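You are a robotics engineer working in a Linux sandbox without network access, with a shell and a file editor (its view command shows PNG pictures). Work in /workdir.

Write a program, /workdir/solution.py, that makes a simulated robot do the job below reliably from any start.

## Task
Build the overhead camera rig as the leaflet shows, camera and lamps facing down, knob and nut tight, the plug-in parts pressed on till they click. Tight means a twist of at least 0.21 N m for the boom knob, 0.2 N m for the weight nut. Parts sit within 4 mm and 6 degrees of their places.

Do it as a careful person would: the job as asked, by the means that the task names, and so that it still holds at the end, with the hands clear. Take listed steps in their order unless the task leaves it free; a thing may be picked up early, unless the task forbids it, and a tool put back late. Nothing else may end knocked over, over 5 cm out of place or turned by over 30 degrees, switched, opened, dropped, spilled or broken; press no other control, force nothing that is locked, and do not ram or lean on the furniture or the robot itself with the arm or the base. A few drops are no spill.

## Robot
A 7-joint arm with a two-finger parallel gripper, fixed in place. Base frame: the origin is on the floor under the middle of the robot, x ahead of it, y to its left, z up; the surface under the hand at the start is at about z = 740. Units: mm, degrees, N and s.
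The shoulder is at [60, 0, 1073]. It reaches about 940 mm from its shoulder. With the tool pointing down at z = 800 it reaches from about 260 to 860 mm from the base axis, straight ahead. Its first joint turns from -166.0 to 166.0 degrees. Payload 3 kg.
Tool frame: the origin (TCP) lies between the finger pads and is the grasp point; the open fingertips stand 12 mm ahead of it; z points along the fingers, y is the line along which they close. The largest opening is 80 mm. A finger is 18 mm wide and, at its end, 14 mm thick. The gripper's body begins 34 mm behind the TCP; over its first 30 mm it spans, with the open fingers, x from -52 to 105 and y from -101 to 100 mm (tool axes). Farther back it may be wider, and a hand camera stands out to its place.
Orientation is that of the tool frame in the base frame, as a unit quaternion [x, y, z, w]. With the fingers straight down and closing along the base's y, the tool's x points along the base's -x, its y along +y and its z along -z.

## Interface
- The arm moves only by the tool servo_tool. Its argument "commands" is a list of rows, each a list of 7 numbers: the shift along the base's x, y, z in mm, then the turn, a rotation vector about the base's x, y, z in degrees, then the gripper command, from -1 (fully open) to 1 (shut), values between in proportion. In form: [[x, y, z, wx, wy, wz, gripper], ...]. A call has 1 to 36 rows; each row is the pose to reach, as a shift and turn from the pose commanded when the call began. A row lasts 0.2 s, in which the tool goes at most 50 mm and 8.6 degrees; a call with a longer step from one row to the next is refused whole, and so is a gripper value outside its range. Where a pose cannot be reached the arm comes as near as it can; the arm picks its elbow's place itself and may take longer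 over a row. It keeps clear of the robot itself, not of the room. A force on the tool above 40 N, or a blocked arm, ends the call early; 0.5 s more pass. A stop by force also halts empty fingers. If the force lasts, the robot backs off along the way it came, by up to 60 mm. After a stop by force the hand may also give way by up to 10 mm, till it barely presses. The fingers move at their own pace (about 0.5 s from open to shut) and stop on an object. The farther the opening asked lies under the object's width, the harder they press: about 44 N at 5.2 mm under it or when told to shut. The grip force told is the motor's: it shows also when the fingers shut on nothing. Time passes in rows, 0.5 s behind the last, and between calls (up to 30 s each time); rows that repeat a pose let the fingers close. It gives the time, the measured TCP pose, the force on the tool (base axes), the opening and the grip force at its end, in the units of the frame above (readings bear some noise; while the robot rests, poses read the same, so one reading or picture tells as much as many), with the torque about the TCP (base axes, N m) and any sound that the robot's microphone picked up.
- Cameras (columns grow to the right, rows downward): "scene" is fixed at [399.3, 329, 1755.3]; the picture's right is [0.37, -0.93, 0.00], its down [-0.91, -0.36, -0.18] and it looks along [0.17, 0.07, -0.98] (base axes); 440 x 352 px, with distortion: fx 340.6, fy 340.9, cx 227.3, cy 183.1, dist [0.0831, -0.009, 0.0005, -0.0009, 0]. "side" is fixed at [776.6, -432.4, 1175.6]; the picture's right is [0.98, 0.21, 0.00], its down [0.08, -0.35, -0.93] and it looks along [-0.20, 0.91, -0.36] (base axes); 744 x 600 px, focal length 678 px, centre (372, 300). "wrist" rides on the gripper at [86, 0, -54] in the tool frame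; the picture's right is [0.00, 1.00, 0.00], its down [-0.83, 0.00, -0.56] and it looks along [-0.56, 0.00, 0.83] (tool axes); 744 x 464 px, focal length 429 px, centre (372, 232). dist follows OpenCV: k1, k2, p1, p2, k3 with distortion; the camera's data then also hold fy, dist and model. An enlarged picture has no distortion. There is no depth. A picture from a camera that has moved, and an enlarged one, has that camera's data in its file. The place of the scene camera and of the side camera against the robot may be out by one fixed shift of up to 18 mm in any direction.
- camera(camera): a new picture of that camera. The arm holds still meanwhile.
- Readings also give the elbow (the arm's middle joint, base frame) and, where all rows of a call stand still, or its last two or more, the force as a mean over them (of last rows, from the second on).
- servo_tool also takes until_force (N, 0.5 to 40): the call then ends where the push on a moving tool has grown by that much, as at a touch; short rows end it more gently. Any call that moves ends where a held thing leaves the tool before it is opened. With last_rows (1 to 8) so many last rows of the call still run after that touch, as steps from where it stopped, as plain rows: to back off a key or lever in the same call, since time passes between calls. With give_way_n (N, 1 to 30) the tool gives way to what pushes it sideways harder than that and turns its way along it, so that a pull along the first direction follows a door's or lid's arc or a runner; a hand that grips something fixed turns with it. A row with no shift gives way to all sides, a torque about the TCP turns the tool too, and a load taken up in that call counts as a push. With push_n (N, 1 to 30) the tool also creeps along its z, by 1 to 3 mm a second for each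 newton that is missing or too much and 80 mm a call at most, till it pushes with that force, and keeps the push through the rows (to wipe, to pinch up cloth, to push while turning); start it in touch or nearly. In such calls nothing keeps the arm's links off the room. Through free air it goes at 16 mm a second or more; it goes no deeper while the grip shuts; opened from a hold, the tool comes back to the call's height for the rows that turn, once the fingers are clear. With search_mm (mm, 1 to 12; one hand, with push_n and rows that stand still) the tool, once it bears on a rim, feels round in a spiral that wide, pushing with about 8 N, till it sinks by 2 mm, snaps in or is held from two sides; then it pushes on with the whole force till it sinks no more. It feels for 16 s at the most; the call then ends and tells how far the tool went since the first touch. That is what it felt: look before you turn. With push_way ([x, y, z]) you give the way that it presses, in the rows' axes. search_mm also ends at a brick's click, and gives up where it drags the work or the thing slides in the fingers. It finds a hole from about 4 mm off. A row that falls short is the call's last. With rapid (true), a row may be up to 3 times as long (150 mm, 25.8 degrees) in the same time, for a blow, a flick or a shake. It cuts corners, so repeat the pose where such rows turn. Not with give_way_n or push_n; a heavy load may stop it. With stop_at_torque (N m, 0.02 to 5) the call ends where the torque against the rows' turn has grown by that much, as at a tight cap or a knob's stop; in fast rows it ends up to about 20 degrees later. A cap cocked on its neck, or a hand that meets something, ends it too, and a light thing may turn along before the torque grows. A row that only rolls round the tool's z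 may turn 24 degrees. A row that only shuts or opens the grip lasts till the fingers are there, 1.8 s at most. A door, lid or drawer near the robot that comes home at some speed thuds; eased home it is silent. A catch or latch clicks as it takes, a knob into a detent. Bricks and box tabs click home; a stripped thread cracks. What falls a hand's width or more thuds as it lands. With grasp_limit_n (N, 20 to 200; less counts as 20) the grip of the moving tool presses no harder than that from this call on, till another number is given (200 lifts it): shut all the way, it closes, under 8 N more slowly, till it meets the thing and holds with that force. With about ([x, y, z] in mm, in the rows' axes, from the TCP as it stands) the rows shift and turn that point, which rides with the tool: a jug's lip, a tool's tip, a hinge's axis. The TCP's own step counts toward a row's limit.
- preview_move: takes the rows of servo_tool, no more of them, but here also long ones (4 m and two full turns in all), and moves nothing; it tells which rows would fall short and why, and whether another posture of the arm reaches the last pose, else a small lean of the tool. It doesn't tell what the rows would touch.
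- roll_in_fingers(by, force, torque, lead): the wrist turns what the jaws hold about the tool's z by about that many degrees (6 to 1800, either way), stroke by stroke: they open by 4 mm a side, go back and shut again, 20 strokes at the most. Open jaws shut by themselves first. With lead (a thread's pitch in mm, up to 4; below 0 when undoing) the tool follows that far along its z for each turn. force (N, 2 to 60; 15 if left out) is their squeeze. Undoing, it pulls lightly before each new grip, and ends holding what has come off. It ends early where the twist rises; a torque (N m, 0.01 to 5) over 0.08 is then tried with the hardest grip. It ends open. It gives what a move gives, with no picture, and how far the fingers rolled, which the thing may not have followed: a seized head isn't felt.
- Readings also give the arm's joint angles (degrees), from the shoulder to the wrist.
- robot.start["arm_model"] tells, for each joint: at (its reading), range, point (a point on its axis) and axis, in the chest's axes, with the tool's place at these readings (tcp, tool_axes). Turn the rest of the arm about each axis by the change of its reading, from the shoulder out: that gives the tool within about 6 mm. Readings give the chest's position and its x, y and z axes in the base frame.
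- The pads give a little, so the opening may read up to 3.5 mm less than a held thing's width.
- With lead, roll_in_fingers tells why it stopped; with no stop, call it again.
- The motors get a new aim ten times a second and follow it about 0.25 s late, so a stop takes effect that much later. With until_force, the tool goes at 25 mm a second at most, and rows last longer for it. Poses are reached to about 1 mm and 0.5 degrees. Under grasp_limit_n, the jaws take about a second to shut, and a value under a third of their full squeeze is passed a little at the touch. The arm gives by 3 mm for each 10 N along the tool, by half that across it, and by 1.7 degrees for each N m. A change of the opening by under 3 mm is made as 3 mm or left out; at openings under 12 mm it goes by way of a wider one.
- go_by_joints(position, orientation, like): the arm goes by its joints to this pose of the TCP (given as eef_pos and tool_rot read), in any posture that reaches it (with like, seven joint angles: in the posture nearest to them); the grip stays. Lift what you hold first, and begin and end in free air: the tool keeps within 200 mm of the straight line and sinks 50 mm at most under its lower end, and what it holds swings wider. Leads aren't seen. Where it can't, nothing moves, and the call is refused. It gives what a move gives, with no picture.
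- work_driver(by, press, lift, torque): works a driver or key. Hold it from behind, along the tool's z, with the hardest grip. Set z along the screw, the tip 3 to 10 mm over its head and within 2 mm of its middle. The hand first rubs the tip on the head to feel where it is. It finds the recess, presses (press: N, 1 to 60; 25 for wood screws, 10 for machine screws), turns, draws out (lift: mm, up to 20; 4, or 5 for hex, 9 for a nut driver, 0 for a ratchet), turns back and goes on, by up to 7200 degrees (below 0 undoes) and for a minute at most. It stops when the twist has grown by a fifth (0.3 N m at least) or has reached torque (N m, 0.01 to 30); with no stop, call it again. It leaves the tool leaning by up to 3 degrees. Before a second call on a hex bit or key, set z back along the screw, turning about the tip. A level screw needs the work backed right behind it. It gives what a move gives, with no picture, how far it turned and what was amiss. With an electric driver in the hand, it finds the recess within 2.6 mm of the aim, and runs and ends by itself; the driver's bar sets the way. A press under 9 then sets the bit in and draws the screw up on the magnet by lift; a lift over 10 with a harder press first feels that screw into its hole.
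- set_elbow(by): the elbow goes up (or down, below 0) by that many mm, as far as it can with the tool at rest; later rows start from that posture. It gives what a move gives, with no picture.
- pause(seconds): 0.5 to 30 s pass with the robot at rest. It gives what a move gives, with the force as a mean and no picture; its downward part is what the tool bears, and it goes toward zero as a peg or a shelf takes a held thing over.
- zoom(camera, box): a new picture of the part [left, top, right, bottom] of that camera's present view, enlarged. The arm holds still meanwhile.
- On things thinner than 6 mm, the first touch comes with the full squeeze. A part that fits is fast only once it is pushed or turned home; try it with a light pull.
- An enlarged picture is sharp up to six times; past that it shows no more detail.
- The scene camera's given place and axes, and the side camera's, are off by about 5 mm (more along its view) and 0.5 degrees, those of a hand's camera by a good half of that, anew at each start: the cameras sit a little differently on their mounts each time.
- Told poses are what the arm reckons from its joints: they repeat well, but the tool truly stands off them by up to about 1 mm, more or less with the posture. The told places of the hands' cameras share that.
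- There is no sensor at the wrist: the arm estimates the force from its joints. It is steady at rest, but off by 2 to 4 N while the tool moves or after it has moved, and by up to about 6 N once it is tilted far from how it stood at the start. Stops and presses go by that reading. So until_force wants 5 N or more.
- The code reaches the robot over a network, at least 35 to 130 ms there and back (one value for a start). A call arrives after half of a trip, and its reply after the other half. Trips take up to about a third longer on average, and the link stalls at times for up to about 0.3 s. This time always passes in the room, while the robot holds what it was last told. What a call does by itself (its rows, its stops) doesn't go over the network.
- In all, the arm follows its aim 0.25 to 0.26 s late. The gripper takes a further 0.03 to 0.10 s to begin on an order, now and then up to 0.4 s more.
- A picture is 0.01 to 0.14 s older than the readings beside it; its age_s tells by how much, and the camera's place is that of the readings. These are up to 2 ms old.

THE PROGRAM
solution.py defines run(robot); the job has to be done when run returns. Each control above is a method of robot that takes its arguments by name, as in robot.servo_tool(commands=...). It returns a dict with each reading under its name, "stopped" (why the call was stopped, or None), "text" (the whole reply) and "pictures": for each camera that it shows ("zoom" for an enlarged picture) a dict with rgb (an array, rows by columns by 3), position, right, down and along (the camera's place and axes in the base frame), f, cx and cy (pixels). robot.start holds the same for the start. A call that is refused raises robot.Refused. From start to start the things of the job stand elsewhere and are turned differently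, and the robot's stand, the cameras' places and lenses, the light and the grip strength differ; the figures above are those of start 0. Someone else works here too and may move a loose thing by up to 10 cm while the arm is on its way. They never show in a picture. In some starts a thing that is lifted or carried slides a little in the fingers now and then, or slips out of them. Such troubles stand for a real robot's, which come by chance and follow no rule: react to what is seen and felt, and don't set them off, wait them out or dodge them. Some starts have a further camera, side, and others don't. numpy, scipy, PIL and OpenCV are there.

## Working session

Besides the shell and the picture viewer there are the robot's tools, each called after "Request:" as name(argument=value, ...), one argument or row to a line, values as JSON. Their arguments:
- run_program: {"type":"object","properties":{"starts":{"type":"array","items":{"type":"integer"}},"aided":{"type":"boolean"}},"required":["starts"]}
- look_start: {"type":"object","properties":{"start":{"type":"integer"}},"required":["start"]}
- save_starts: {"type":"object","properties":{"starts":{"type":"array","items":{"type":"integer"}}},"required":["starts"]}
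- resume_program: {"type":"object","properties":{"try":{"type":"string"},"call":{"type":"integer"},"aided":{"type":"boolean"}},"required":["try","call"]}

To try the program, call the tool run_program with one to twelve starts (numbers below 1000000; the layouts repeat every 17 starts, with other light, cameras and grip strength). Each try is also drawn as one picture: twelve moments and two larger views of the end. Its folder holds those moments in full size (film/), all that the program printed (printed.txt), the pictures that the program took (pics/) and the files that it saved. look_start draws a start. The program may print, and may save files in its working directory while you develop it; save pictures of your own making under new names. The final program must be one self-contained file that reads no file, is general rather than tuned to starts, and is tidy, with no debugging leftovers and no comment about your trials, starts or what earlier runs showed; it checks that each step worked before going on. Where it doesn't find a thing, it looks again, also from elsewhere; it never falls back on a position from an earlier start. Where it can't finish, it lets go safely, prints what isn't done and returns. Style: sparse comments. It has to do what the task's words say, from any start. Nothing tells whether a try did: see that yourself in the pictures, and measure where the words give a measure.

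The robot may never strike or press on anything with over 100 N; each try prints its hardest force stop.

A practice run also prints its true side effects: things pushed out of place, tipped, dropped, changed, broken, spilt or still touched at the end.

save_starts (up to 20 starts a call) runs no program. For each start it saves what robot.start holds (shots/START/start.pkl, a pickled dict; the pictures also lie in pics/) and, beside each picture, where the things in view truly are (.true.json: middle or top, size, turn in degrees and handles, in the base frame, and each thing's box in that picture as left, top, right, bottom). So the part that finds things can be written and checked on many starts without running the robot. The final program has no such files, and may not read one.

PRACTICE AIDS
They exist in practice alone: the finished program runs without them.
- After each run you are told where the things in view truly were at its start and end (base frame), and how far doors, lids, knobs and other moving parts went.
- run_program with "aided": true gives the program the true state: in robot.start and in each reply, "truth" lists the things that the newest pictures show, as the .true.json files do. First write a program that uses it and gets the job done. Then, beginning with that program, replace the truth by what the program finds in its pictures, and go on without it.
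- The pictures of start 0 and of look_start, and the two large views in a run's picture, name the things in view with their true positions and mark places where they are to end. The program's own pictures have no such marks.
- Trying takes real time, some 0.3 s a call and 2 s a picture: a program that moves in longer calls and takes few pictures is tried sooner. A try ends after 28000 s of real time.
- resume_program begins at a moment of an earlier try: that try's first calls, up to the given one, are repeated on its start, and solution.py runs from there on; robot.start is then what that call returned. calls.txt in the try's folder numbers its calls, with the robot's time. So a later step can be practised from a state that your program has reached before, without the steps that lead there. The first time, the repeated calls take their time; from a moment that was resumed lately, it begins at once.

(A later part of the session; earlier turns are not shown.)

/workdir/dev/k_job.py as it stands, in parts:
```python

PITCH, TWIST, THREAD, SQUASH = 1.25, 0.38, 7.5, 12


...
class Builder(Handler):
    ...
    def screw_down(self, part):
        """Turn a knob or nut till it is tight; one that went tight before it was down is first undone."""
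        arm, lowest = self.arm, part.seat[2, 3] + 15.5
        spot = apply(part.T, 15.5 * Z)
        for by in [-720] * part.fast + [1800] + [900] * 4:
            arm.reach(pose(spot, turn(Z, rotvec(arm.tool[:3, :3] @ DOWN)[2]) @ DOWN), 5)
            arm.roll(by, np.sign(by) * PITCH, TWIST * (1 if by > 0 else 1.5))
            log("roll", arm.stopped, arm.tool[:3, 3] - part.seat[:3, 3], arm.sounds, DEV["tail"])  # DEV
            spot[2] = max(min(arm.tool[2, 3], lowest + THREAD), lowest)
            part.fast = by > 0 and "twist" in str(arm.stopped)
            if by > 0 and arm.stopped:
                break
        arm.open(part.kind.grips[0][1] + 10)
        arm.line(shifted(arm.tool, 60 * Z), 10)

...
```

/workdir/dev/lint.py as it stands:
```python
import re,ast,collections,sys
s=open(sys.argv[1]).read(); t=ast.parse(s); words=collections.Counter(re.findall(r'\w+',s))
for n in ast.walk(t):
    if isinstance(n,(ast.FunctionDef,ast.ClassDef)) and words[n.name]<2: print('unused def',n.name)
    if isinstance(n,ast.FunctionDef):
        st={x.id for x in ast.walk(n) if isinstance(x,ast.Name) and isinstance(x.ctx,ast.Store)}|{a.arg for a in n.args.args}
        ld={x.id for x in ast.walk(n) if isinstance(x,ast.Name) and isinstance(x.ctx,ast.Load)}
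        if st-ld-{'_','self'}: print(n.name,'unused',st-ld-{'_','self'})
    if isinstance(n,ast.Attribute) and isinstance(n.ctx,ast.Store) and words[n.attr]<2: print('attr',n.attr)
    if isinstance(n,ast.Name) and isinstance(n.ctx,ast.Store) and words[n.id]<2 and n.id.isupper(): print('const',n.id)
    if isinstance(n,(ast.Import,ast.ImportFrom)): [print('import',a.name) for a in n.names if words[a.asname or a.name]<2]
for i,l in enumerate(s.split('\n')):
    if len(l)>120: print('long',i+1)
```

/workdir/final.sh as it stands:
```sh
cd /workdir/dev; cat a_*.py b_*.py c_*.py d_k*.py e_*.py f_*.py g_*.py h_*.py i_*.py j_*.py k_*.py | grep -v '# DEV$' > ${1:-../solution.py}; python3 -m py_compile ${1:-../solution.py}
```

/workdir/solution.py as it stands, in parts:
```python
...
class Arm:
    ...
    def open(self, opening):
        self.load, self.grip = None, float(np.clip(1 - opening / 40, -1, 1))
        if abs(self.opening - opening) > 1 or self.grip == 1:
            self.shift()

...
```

Request:
run_program(
  starts=[155,222,191,206,160,163,209,219],
  aided=true,
)

```text
start 155: the program ran to its end; ended at 1222 s after 658 calls; force stops 0; side effects: none; picture: runs/048_start155/film.png
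truly, at the start (base frame, mm): rig base middle [638.0, -125.0, 761.0], turned -90.0 degrees; boom arm middle [758.0, -252.0, 768.0], turned -90.0 degrees; counterweight middle [622.0, -336.0, 745.0], turned 76.0 degrees; counterweight middle [702.0, -3.0, 745.0], turned 15.0 degrees; counterweight middle [783.0, 28.0, 745.0], turned -11.0 degrees; small camera middle [410.0, -385.0, 761.0], turned -18.0 degrees; puck lamp middle [605.0, -11.0, 755.0], turned 35.0 degrees; puck lamp middle [537.0, 163.0, 755.0], turned 64.0 degrees; thick pole middle [532.0, -73.0, 753.0], turned 83.0 degrees; thin pole middle [868.0, 106.0, 796.0], turned -92.0 degrees; boom knob middle [677.0, 110.0, 749.0], turned -116.0 degrees; weight nut middle [545.0, 57.0, 748.0], turned 34.0 degrees; camera battery middle [804.0, -81.0, 749.0], turned 124.0 degrees; plug-in microphone middle [561.0, -270.0, 750.0], turned 14.0 degrees; foam windshield middle [514.0, -409.0, 755.0], turned 153.0 degrees
truly, at the end (base frame, mm): rig base middle [639.0, -125.0, 761.0], turned -92.0 degrees; boom arm middle [597.0, -124.0, 953.0], turned 178.0 degrees; counterweight middle [710.0, -128.0, 954.0], turned -147.0 degrees; counterweight middle [709.0, -127.0, 944.0], turned -53.0 degrees; counterweight middle [709.0, -128.0, 964.0], turned 44.0 degrees; small camera middle [410.0, -385.0, 761.0], turned -18.0 degrees; puck lamp middle [605.0, -11.0, 755.0], turned 35.0 degrees; puck lamp middle [537.0, 163.0, 755.0], turned 64.0 degrees; thick pole middle [639.0, -125.0, 813.0], turned -92.0 degrees; thin pole middle [639.0, -125.0, 902.0], turned 88.0 degrees; boom knob middle [639.0, -125.0, 954.0], turned -78.0 degrees; weight nut middle [709.0, -128.0, 978.0], turned 3.0 degrees; camera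 battery middle [804.0, -81.0, 749.0], turned 124.0 degrees; plug-in microphone middle [561.0, -270.0, 750.0], turned 14.0 degrees; foam windshield middle [514.0, -409.0, 755.0], turned 153.0 degrees
Stopped: test over.
Not done: weight nut, camera, battery, lamp, lamp, microphone, windshield

start 222: the program ran to its end; ended at 1349 s after 741 calls; force stops 0; side effects: none; picture: runs/048_start222/film.png
truly, at the start (base frame, mm): rig base middle [646.0, 520.0, 761.0], turned 152.0 degrees; boom arm middle [822.0, 324.0, 768.0], turned -44.0 degrees; counterweight middle [432.0, 587.0, 745.0], turned -31.0 degrees; counterweight middle [448.0, 473.0, 745.0], turned -50.0 degrees; counterweight middle [374.0, 450.0, 745.0], turned -141.0 degrees; small camera middle [502.0, 247.0, 761.0], turned -83.0 degrees; puck lamp middle [382.0, 543.0, 755.0], turned -32.0 degrees; puck lamp middle [582.0, 647.0, 755.0], turned 13.0 degrees; thick pole middle [348.0, 351.0, 753.0], turned -34.0 degrees; thin pole middle [499.0, 565.0, 796.0], turned -51.0 degrees; boom knob middle [762.0, 174.0, 749.0], turned 107.0 degrees; weight nut middle [687.0, 184.0, 748.0], turned -127.0 degrees; camera battery middle [535.0, 333.0, 749.0], turned 133.0 degrees; plug-in microphone middle [659.0, 63.0, 750.0], turned -88.0 degrees; foam windshield middle [797.0, 131.0, 755.0], turned -125.0 degrees
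truly, at the end (base frame, mm): rig base middle [720.0, -53.0, 761.0], turned 105.0 degrees; boom arm middle [710.0, -13.0, 953.0], turned 105.0 degrees; counterweight middle [739.0, -122.0, 964.0], turned -149.0 degrees; counterweight middle [739.0, -121.0, 944.0], turned -125.0 degrees; counterweight middle [739.0, -121.0, 954.0], turned -67.0 degrees; small camera middle [502.0, 247.0, 761.0], turned -83.0 degrees; puck lamp middle [382.0, 543.0, 755.0], turned -32.0 degrees; puck lamp middle [582.0, 647.0, 755.0], turned 13.0 degrees; thick pole middle [720.0, -53.0, 813.0], turned -75.0 degrees; thin pole middle [720.0, -53.0, 902.0], turned -165.0 degrees; boom knob middle [720.0, -53.0, 954.0], turned -83.0 degrees; weight nut middle [739.0, -121.0, 978.0], turned 17.0 degrees; camera battery middle [535.0, 333.0, 749.0], turned 133.0 degrees; plug-in microphone middle [603.0, 268.0, 750.0], turned 56.0 degrees; foam windshield middle [797.0, 131.0, 755.0], turned -125.0 degrees
Stopped: test over.
Not done: weight nut, camera, battery, lamp, lamp, microphone, windshield

start 191: the program ran to its end; ended at 1291 s after 676 calls; force stops 0; side effects: none; picture: runs/048_start191/film.png
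truly, at the start (base frame, mm): rig base middle [626.0, -127.0, 761.0], turned -91.0 degrees; boom arm middle [766.0, -260.0, 768.0], turned -91.0 degrees; counterweight middle [462.0, -72.0, 745.0], turned 123.0 degrees; counterweight middle [454.0, 23.0, 745.0], turned -17.0 degrees; counterweight middle [610.0, 7.0, 745.0], turned -135.0 degrees; small camera middle [670.0, -476.0, 761.0], turned 96.0 degrees; puck lamp middle [536.0, 62.0, 755.0], turned -100.0 degrees; puck lamp middle [699.0, 125.0, 755.0], turned -5.0 degrees; thick pole middle [414.0, 126.0, 753.0], turned -44.0 degrees; thin pole middle [619.0, 130.0, 796.0], turned -63.0 degrees; boom knob middle [493.0, -142.0, 749.0], turned 93.0 degrees; weight nut middle [777.0, -49.0, 748.0], turned -4.0 degrees; camera battery middle [589.0, -246.0, 749.0], turned 80.0 degrees; plug-in microphone middle [559.0, -392.0, 750.0], turned 135.0 degrees; foam windshield middle [834.0, -425.0, 755.0], turned -26.0 degrees
truly, at the end (base frame, mm): rig base middle [626.0, -127.0, 761.0], turned -91.0 degrees; boom arm middle [585.0, -126.0, 953.0], turned 179.0 degrees; counterweight middle [697.0, -129.0, 954.0], turned 44.0 degrees; counterweight middle [697.0, -130.0, 964.0], turned -122.0 degrees; counterweight middle [696.0, -129.0, 944.0], turned 13.0 degrees; small camera middle [670.0, -476.0, 761.0], turned 96.0 degrees; puck lamp middle [536.0, 62.0, 755.0], turned -100.0 degrees; puck lamp middle [699.0, 125.0, 755.0], turned -5.0 degrees; thick pole middle [627.0, -127.0, 813.0], turned -1.0 degrees; thin pole middle [627.0, -127.0, 902.0], turned 89.0 degrees; boom knob middle [627.0, -127.0, 954.0], turned 56.0 degrees; weight nut middle [697.0, -129.0, 978.0], turned 56.0 degrees; camera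 battery middle [589.0, -246.0, 749.0], turned 80.0 degrees; plug-in microphone middle [559.0, -392.0, 750.0], turned 135.0 degrees; foam windshield middle [352.0, -507.0, 755.0], turned 123.0 degrees
Stopped: test over.
Not done: weight nut, camera, battery, lamp, lamp, microphone, windshield

start 206: the program ran to its end; ended at 1092 s after 557 calls; force stops 0; side effects: none; picture: runs/048_start206/film.png
truly, at the start (base frame, mm): rig base middle [638.0, -125.0, 761.0], turned -90.0 degrees; boom arm middle [758.0, -252.0, 768.0], turned -90.0 degrees; counterweight middle [622.0, -336.0, 745.0], turned 76.0 degrees; counterweight middle [702.0, -3.0, 745.0], turned 15.0 degrees; counterweight middle [783.0, 28.0, 745.0], turned -11.0 degrees; small camera middle [410.0, -385.0, 761.0], turned -18.0 degrees; puck lamp middle [605.0, -11.0, 755.0], turned 35.0 degrees; puck lamp middle [537.0, 163.0, 755.0], turned 64.0 degrees; thick pole middle [532.0, -73.0, 753.0], turned 83.0 degrees; thin pole middle [868.0, 106.0, 796.0], turned -92.0 degrees; boom knob middle [677.0, 110.0, 749.0], turned -116.0 degrees; weight nut middle [545.0, 57.0, 748.0], turned 34.0 degrees; camera battery middle [804.0, -81.0, 749.0], turned 124.0 degrees; plug-in microphone middle [561.0, -270.0, 750.0], turned 14.0 degrees; foam windshield middle [514.0, -409.0, 755.0], turned 153.0 degrees
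truly, at the end (base frame, mm): rig base middle [638.0, -125.0, 761.0], turned -90.0 degrees; boom arm middle [597.0, -125.0, 953.0], turned 180.0 degrees; counterweight middle [709.0, -125.0, 964.0], turned -30.0 degrees; counterweight middle [709.0, -125.0, 944.0], turned -145.0 degrees; counterweight middle [709.0, -125.0, 954.0], turned 32.0 degrees; small camera middle [410.0, -385.0, 761.0], turned -18.0 degrees; puck lamp middle [605.0, -11.0, 755.0], turned 35.0 degrees; puck lamp middle [537.0, 163.0, 755.0], turned 64.0 degrees; thick pole middle [638.0, -125.0, 813.0], turned -90.0 degrees; thin pole middle [638.0, -125.0, 902.0], turned 90.0 degrees; boom knob middle [639.0, -125.0, 954.0], turned -161.0 degrees; weight nut middle [709.0, -125.0, 978.0], turned -6.0 degrees; camera battery middle [804.0, -81.0, 749.0], turned 124.0 degrees; plug-in microphone middle [561.0, -270.0, 750.0], turned 14.0 degrees; foam windshield middle [514.0, -409.0, 755.0], turned 153.0 degrees
Stopped: test over.
Not done: weight nut, camera, battery, lamp, lamp, microphone, windshield

start 160: the program ran to its end; ended at 1288 s after 652 calls; force stops 0; side effects: none; picture: runs/048_start160/film.png
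truly, at the start (base frame, mm): rig base middle [588.0, 286.0, 761.0], turned 51.0 degrees; boom arm middle [810.0, 354.0, 768.0], turned -47.0 degrees; counterweight middle [418.0, 192.0, 745.0], turned 39.0 degrees; counterweight middle [483.0, 384.0, 745.0], turned 114.0 degrees; counterweight middle [671.0, 472.0, 745.0], turned 4.0 degrees; small camera middle [845.0, 37.0, 761.0], turned -11.0 degrees; puck lamp middle [417.0, 558.0, 755.0], turned -48.0 degrees; puck lamp middle [394.0, 490.0, 755.0], turned -163.0 degrees; thick pole middle [583.0, 539.0, 753.0], turned -164.0 degrees; thin pole middle [474.0, 587.0, 796.0], turned -76.0 degrees; boom knob middle [926.0, 167.0, 749.0], turned 86.0 degrees; weight nut middle [324.0, 358.0, 748.0], turned -71.0 degrees; camera battery middle [800.0, 162.0, 749.0], turned -172.0 degrees; plug-in microphone middle [607.0, 111.0, 750.0], turned -90.0 degrees; foam windshield middle [647.0, 194.0, 755.0], turned -68.0 degrees
truly, at the end (base frame, mm): rig base middle [587.0, 285.0, 761.0], turned 51.0 degrees; boom arm middle [613.0, 318.0, 953.0], turned 51.0 degrees; counterweight middle [542.0, 231.0, 954.0], turned 29.0 degrees; counterweight middle [543.0, 231.0, 944.0], turned 76.0 degrees; counterweight middle [542.0, 231.0, 964.0], turned -126.0 degrees; small camera middle [845.0, 37.0, 761.0], turned -11.0 degrees; puck lamp middle [417.0, 558.0, 755.0], turned -48.0 degrees; puck lamp middle [394.0, 490.0, 755.0], turned -163.0 degrees; thick pole middle [587.0, 285.0, 813.0], turned -39.0 degrees; thin pole middle [587.0, 285.0, 902.0], turned 51.0 degrees; boom knob middle [587.0, 285.0, 954.0], turned 33.0 degrees; weight nut middle [543.0, 231.0, 978.0], turned 72.0 degrees; camera battery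 middle [800.0, 162.0, 749.0], turned -172.0 degrees; plug-in microphone middle [607.0, 111.0, 750.0], turned -90.0 degrees; foam windshield middle [729.0, 137.0, 755.0], turned -66.0 degrees
Stopped: test over.
Not done: weight nut, camera, battery, lamp, lamp, microphone, windshield

start 163: the program ran to its end; ended at 1446 s after 811 calls; force stops 0; side effects: none; picture: runs/048_start163/film.png
truly, at the start (base frame, mm): rig base middle [648.0, -225.0, 761.0], turned -93.0 degrees; boom arm middle [612.0, -396.0, 768.0], turned 178.0 degrees; counterweight middle [635.0, 35.0, 745.0], turned 35.0 degrees; counterweight middle [618.0, -49.0, 745.0], turned 162.0 degrees; counterweight middle [829.0, -366.0, 745.0], turned 8.0 degrees; small camera middle [532.0, -101.0, 761.0], turned -4.0 degrees; puck lamp middle [778.0, 64.0, 755.0], turned 2.0 degrees; puck lamp middle [790.0, -139.0, 755.0], turned -42.0 degrees; thick pole middle [719.0, -61.0, 753.0], turned 171.0 degrees; thin pole middle [833.0, -19.0, 796.0], turned -67.0 degrees; boom knob middle [700.0, -568.0, 749.0], turned 141.0 degrees; weight nut middle [540.0, -5.0, 748.0], turned 138.0 degrees; camera battery middle [517.0, -165.0, 749.0], turned 37.0 degrees; plug-in microphone middle [775.0, -443.0, 750.0], turned 45.0 degrees; foam windshield middle [567.0, -522.0, 755.0], turned -4.0 degrees
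truly, at the end (base frame, mm): rig base middle [647.0, -225.0, 761.0], turned -92.0 degrees; boom arm middle [646.0, -267.0, 953.0], turned -92.0 degrees; counterweight middle [650.0, -155.0, 954.0], turned -146.0 degrees; counterweight middle [650.0, -155.0, 944.0], turned 99.0 degrees; counterweight middle [650.0, -155.0, 964.0], turned -88.0 degrees; small camera middle [532.0, -101.0, 761.0], turned -4.0 degrees; puck lamp middle [778.0, 64.0, 755.0], turned 2.0 degrees; puck lamp middle [790.0, -139.0, 755.0], turned -42.0 degrees; thick pole middle [647.0, -225.0, 813.0], turned -92.0 degrees; thin pole middle [647.0, -225.0, 902.0], turned -92.0 degrees; boom knob middle [647.0, -225.0, 954.0], turned -26.0 degrees; weight nut middle [650.0, -155.0, 978.0], turned -132.0 degrees; camera battery middle [517.0, -165.0, 749.0], turned 37.0 degrees; plug-in microphone middle [438.0, -245.0, 750.0], turned 117.0 degrees; foam windshield middle [567.0, -522.0, 755.0], turned -4.0 degrees
Stopped: test over.
Not done: weight nut, camera, battery, lamp, lamp, microphone, windshield

start 209: the program ran to its end; ended at 1183 s after 632 calls; force stops 0; side effects: none; picture: runs/048_start209/film.png
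truly, at the start (base frame, mm): rig base middle [765.0, -23.0, 761.0], turned -68.0 degrees; boom arm middle [755.0, -262.0, 768.0], turned -90.0 degrees; counterweight middle [618.0, 19.0, 745.0], turned -132.0 degrees; counterweight middle [364.0, 44.0, 745.0], turned 17.0 degrees; counterweight middle [553.0, 98.0, 745.0], turned 92.0 degrees; small camera middle [584.0, -72.0, 761.0], turned 129.0 degrees; puck lamp middle [713.0, 179.0, 755.0], turned -27.0 degrees; puck lamp middle [835.0, 138.0, 755.0], turned -173.0 degrees; thick pole middle [531.0, 219.0, 753.0], turned -164.0 degrees; thin pole middle [705.0, 116.0, 796.0], turned -69.0 degrees; boom knob middle [541.0, -235.0, 749.0], turned 119.0 degrees; weight nut middle [640.0, 108.0, 748.0], turned 91.0 degrees; camera battery middle [516.0, -374.0, 749.0], turned -178.0 degrees; plug-in microphone middle [460.0, -83.0, 750.0], turned 51.0 degrees; foam windshield middle [662.0, -491.0, 755.0], turned -147.0 degrees
truly, at the end (base frame, mm): rig base middle [765.0, -22.0, 761.0], turned -68.0 degrees; boom arm middle [780.0, -61.0, 953.0], turned -68.0 degrees; counterweight middle [738.0, 43.0, 944.0], turned -21.0 degrees; counterweight middle [739.0, 43.0, 964.0], turned 50.0 degrees; counterweight middle [738.0, 43.0, 954.0], turned 36.0 degrees; small camera middle [584.0, -72.0, 761.0], turned 129.0 degrees; puck lamp middle [713.0, 179.0, 755.0], turned -27.0 degrees; puck lamp middle [835.0, 138.0, 755.0], turned -173.0 degrees; thick pole middle [765.0, -22.0, 813.0], turned -158.0 degrees; thin pole middle [765.0, -22.0, 902.0], turned 112.0 degrees; boom knob middle [764.0, -22.0, 954.0], turned 65.0 degrees; weight nut middle [738.0, 43.0, 978.0], turned -49.0 degrees; camera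 battery middle [516.0, -374.0, 749.0], turned -178.0 degrees; plug-in microphone middle [460.0, -83.0, 750.0], turned 51.0 degrees; foam windshield middle [662.0, -491.0, 755.0], turned -147.0 degrees
Stopped: test over.
Not done: weight nut, camera, battery, lamp, lamp, microphone, windshield

start 219: the program ran to its end; ended at 1191 s after 608 calls; force stops 0; side effects: none; picture: runs/048_start219/film.png
truly, at the start (base frame, mm): rig base middle [638.0, -75.0, 761.0], turned -90.0 degrees; boom arm middle [758.0, -202.0, 768.0], turned -90.0 degrees; counterweight middle [567.0, 40.0, 745.0], turned 58.0 degrees; counterweight middle [490.0, 60.0, 745.0], turned -79.0 degrees; counterweight middle [790.0, 50.0, 745.0], turned -165.0 degrees; small camera middle [451.0, -163.0, 761.0], turned -74.0 degrees; puck lamp middle [604.0, 132.0, 755.0], turned -33.0 degrees; puck lamp middle [738.0, 147.0, 755.0], turned -34.0 degrees; thick pole middle [702.0, 24.0, 753.0], turned 131.0 degrees; thin pole middle [687.0, 248.0, 796.0], turned -92.0 degrees; boom knob middle [690.0, -420.0, 749.0], turned 9.0 degrees; weight nut middle [533.0, -145.0, 748.0], turned 105.0 degrees; camera battery middle [476.0, -31.0, 749.0], turned 53.0 degrees; plug-in microphone middle [586.0, -257.0, 750.0], turned -34.0 degrees; foam windshield middle [792.0, -361.0, 755.0], turned -7.0 degrees
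truly, at the end (base frame, mm): rig base middle [638.0, -76.0, 761.0], turned -90.0 degrees; boom arm middle [638.0, -34.0, 953.0], turned 90.0 degrees; counterweight middle [637.0, -146.0, 944.0], turned 147.0 degrees; counterweight middle [638.0, -146.0, 964.0], turned 120.0 degrees; counterweight middle [637.0, -146.0, 954.0], turned 61.0 degrees; small camera middle [451.0, -163.0, 761.0], turned -74.0 degrees; puck lamp middle [604.0, 132.0, 755.0], turned -33.0 degrees; puck lamp middle [738.0, 147.0, 755.0], turned -34.0 degrees; thick pole middle [638.0, -76.0, 813.0], turned -90.0 degrees; thin pole middle [638.0, -76.0, 902.0], turned 0.0 degrees; boom knob middle [638.0, -76.0, 954.0], turned 82.0 degrees; weight nut middle [637.0, -146.0, 978.0], turned -26.0 degrees; camera battery middle [476.0, -31.0, 749.0], turned 53.0 degrees; plug-in microphone middle [586.0, -257.0, 750.0], turned -34.0 degrees; foam windshield middle [792.0, -361.0, 755.0], turned -7.0 degrees
Stopped: test over.
Not done: weight nut, camera, battery, lamp, lamp, microphone, windshield
```

```bash
cd /workdir && cp final_v3.py solution.py; for s in 155 222 191 206 160 163 209 219; do echo == $s; grep -E " N (grip|curve|more)" runs/048_start$s/log.txt | cut -d' ' -f2- | sed 's/np.float64//g; s/), (/ | /g' | cut -c1-330; done
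```

```text
== 155
N grip 44.3 26.2 -37.7
N curve [(2108, 0.0 | 2113, -0.01 | 2118, -0.03 | 2123, -0.04 | 2128, 0.02 | 2133, -0.02 | 2138, 0.02 | 2164, 0.02 | 2166, 0.26 | 2169, 0.29 | 2171, 0.23 | 2172, 0.23 | 2172, 0.22 | 2172, 0.2)]
N more [(18, 2172 | 15.5, 2173 | 13.2, 2172 | 15.5, 2174)] 2174.0 None 
== 222
N grip 44.0 26.0 -33.9
N curve [(2110, -0.03 | 2115, -0.01 | 2121, -0.02 | 2125, -0.0 | 2130, 0.01 | 2136, 0.03 | 2163, 0.09 | 2166, 0.3 | 2170, 0.27 | 2170, 0.28 | 2197, 0.24 | 2196, 0.23 | 2195, 0.27 | 2195, 0.26)]
N more [(18, 2195 | 15.5, 2195 | 13.2, 2195 | 15.5, 2195)] 2195.0 None 
== 191
N grip 44.1 25.9 -39.2
N curve [(2110, -0.0 | 2115, 0.0 | 2120, -0.04 | 2124, -0.01 | 2130, 0.01 | 2135, -0.03 | 2162, 0.11 | 2165, 0.23 | 2169, 0.32 | 2172, 0.26 | 2173, 0.21 | 2173, 0.21 | 2172, 0.2)]
N more [(18, 2173 | 15.5, 2173 | 13.2, 2174 | 15.5, 2174)] 2175.0 None 
== 206
N grip 42.2 25.9 -36.8
N curve [(2110, -0.0 | 2115, -0.01 | 2120, -0.01 | 2125, 0.01 | 2130, -0.02 | 2136, 0.01 | 2141, 0.01 | 2111, 0.05)]
N more [(18, 2132 | 15.5, 2152 | 13.2, 2172 | 15.5, 2173)] 2174.0 None 
== 160
N grip 32.9 25.6 -39.2
N curve [(2111, -0.02 | 2116, 0.01 | 2121, 0.01 | 2126, -0.0 | 2131, -0.02 | 2136, -0.02 | 2141, 0.01 | 2146, 0.06 | 2108, 0.05)]
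N more [(18, 2129 | 15.5, 2150 | 13.2, 2168 | 15.5, 2170)] 2173.0 the twist at the wrist rose to the torque asked for 
== 163
N grip 33.4 25.6 -36.3
N curve [(2110, -0.01 | 2115, 0.0 | 2121, -0.01 | 2125, -0.02 | 2131, 0.05 | 2136, 0.01 | 2140, 0.03 | 2145, 0.02 | 2150, 0.11 | 2155, 0.14 | 2188, 0.24 | 2188, 0.24 | 2188, 0.26 | 2187, 0.21)]
N more [(18, 2187 | 15.5, 2187 | 13.2, 2188 | 15.5, 2188)] 2188.0 the twist at the wrist rose to the torque asked for 
== 209
N grip 35.0 25.6 -40.1
N curve [(2110, 0.03 | 2115, -0.01 | 2120, -0.01 | 2125, -0.02 | 2130, -0.01 | 2135, -0.01 | 2140, 0.02 | 2145, 0.04 | 2172, 0.21 | 2173, 0.24 | 2172, 0.23 | 2171, 0.23)]
N more [(18, 2171 | 15.5, 2172 | 13.2, 2172 | 15.5, 2172)] 2172.0 the twist at the wrist rose to the torque asked for 
== 219
N grip 40.7 25.6 -38.8
N curve [(2109, -0.02 | 2115, -0.0 | 2119, 0.0 | 2124, -0.02 | 2129, -0.0 | 2134, 0.0 | 2140, -0.01 | 2145, 0.05 | 2118, 0.03)]
N more [(18, 2139 | 15.5, 2159 | 13.2, 2168 | 15.5, 2169)] 2170.0 None 
```

```bash
cd /workdir && mv dev/zz_tight.py dev/y_tight.py && python3 - <<'E'
s=open('/workdir/dev/k_job.py').read()
def sub(a,b):
    global s
    assert s.count(a)==1,a
    s=s.replace(a,b)
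sub('''PITCH, TWIST, THREAD, SQUASH = 1.25, 0.38, 7.5, 12
''','''PITCH, THREAD, SQUASH = 1.25, 7.5, 12
# Turn and twist for each roll; past the thread's length less is asked, as the fingers slip on a tight nut.
ROLLS, UNDO = [(1800, 0.38), (900, 0.38), (900, 0.38), (360, 0.3), (360, 0.26), (360, 0.26)], (-720, 0.57)
''')
sub('''        for by in [-720] * part.fast + [1800] + [900] * 4:
''','''        for by, twist in [UNDO] * part.fast + ROLLS:
''')
sub('''np.sign(by) * PITCH, TWIST * (1 if by > 0 else 1.5))''','''np.sign(by) * PITCH, twist)''')
open('/workdir/dev/k_job.py','w').write(s)
E
sh final.sh && python3 dev/lint.py solution.py; grep -nE "DEV|TWIST| log\(" solution.py; awk 'length>120' solution.py | wc -l; cp solution.py final_v4.py; diff final_v3.py final_v4.py
```

```text
unused def run
outline unused {'eye', 'step'}
0
1657c1657,1659
< PITCH, TWIST, THREAD, SQUASH = 1.25, 0.38, 7.5, 12
---
> PITCH, THREAD, SQUASH = 1.25, 7.5, 12
> # Turn and twist for each roll; past the thread's length less is asked, as the fingers slip on a tight nut.
> ROLLS, UNDO = [(1800, 0.38), (900, 0.38), (900, 0.38), (360, 0.3), (360, 0.26), (360, 0.26)], (-720, 0.57)
2086c2088
<         for by in [-720] * part.fast + [1800] + [900] * 4:
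---
>         for by, twist in [UNDO] * part.fast + ROLLS:
2088c2090
<             arm.roll(by, np.sign(by) * PITCH, TWIST * (1 if by > 0 else 1.5))
---
>             arm.roll(by, np.sign(by) * PITCH, twist)
2166a2169,2173
>     def back_out(self):
>         arm = self.arm
>         if self.room().spare_for(*self.chain.forward(arm.q), arm.opening, arm.load) < 10:
>             arm.line(shifted(arm.tool, 40 * self.way_out), 4, until_force=12)
> 
2173,2174c2180
<         if self.room().spare_for(*self.chain.forward(arm.q), arm.opening, arm.load) < 10:
<             arm.line(shifted(arm.tool, 40 * self.way_out), 4, until_force=12)
---
>         self.back_out()
2260a2267
>             self.back_out()
```

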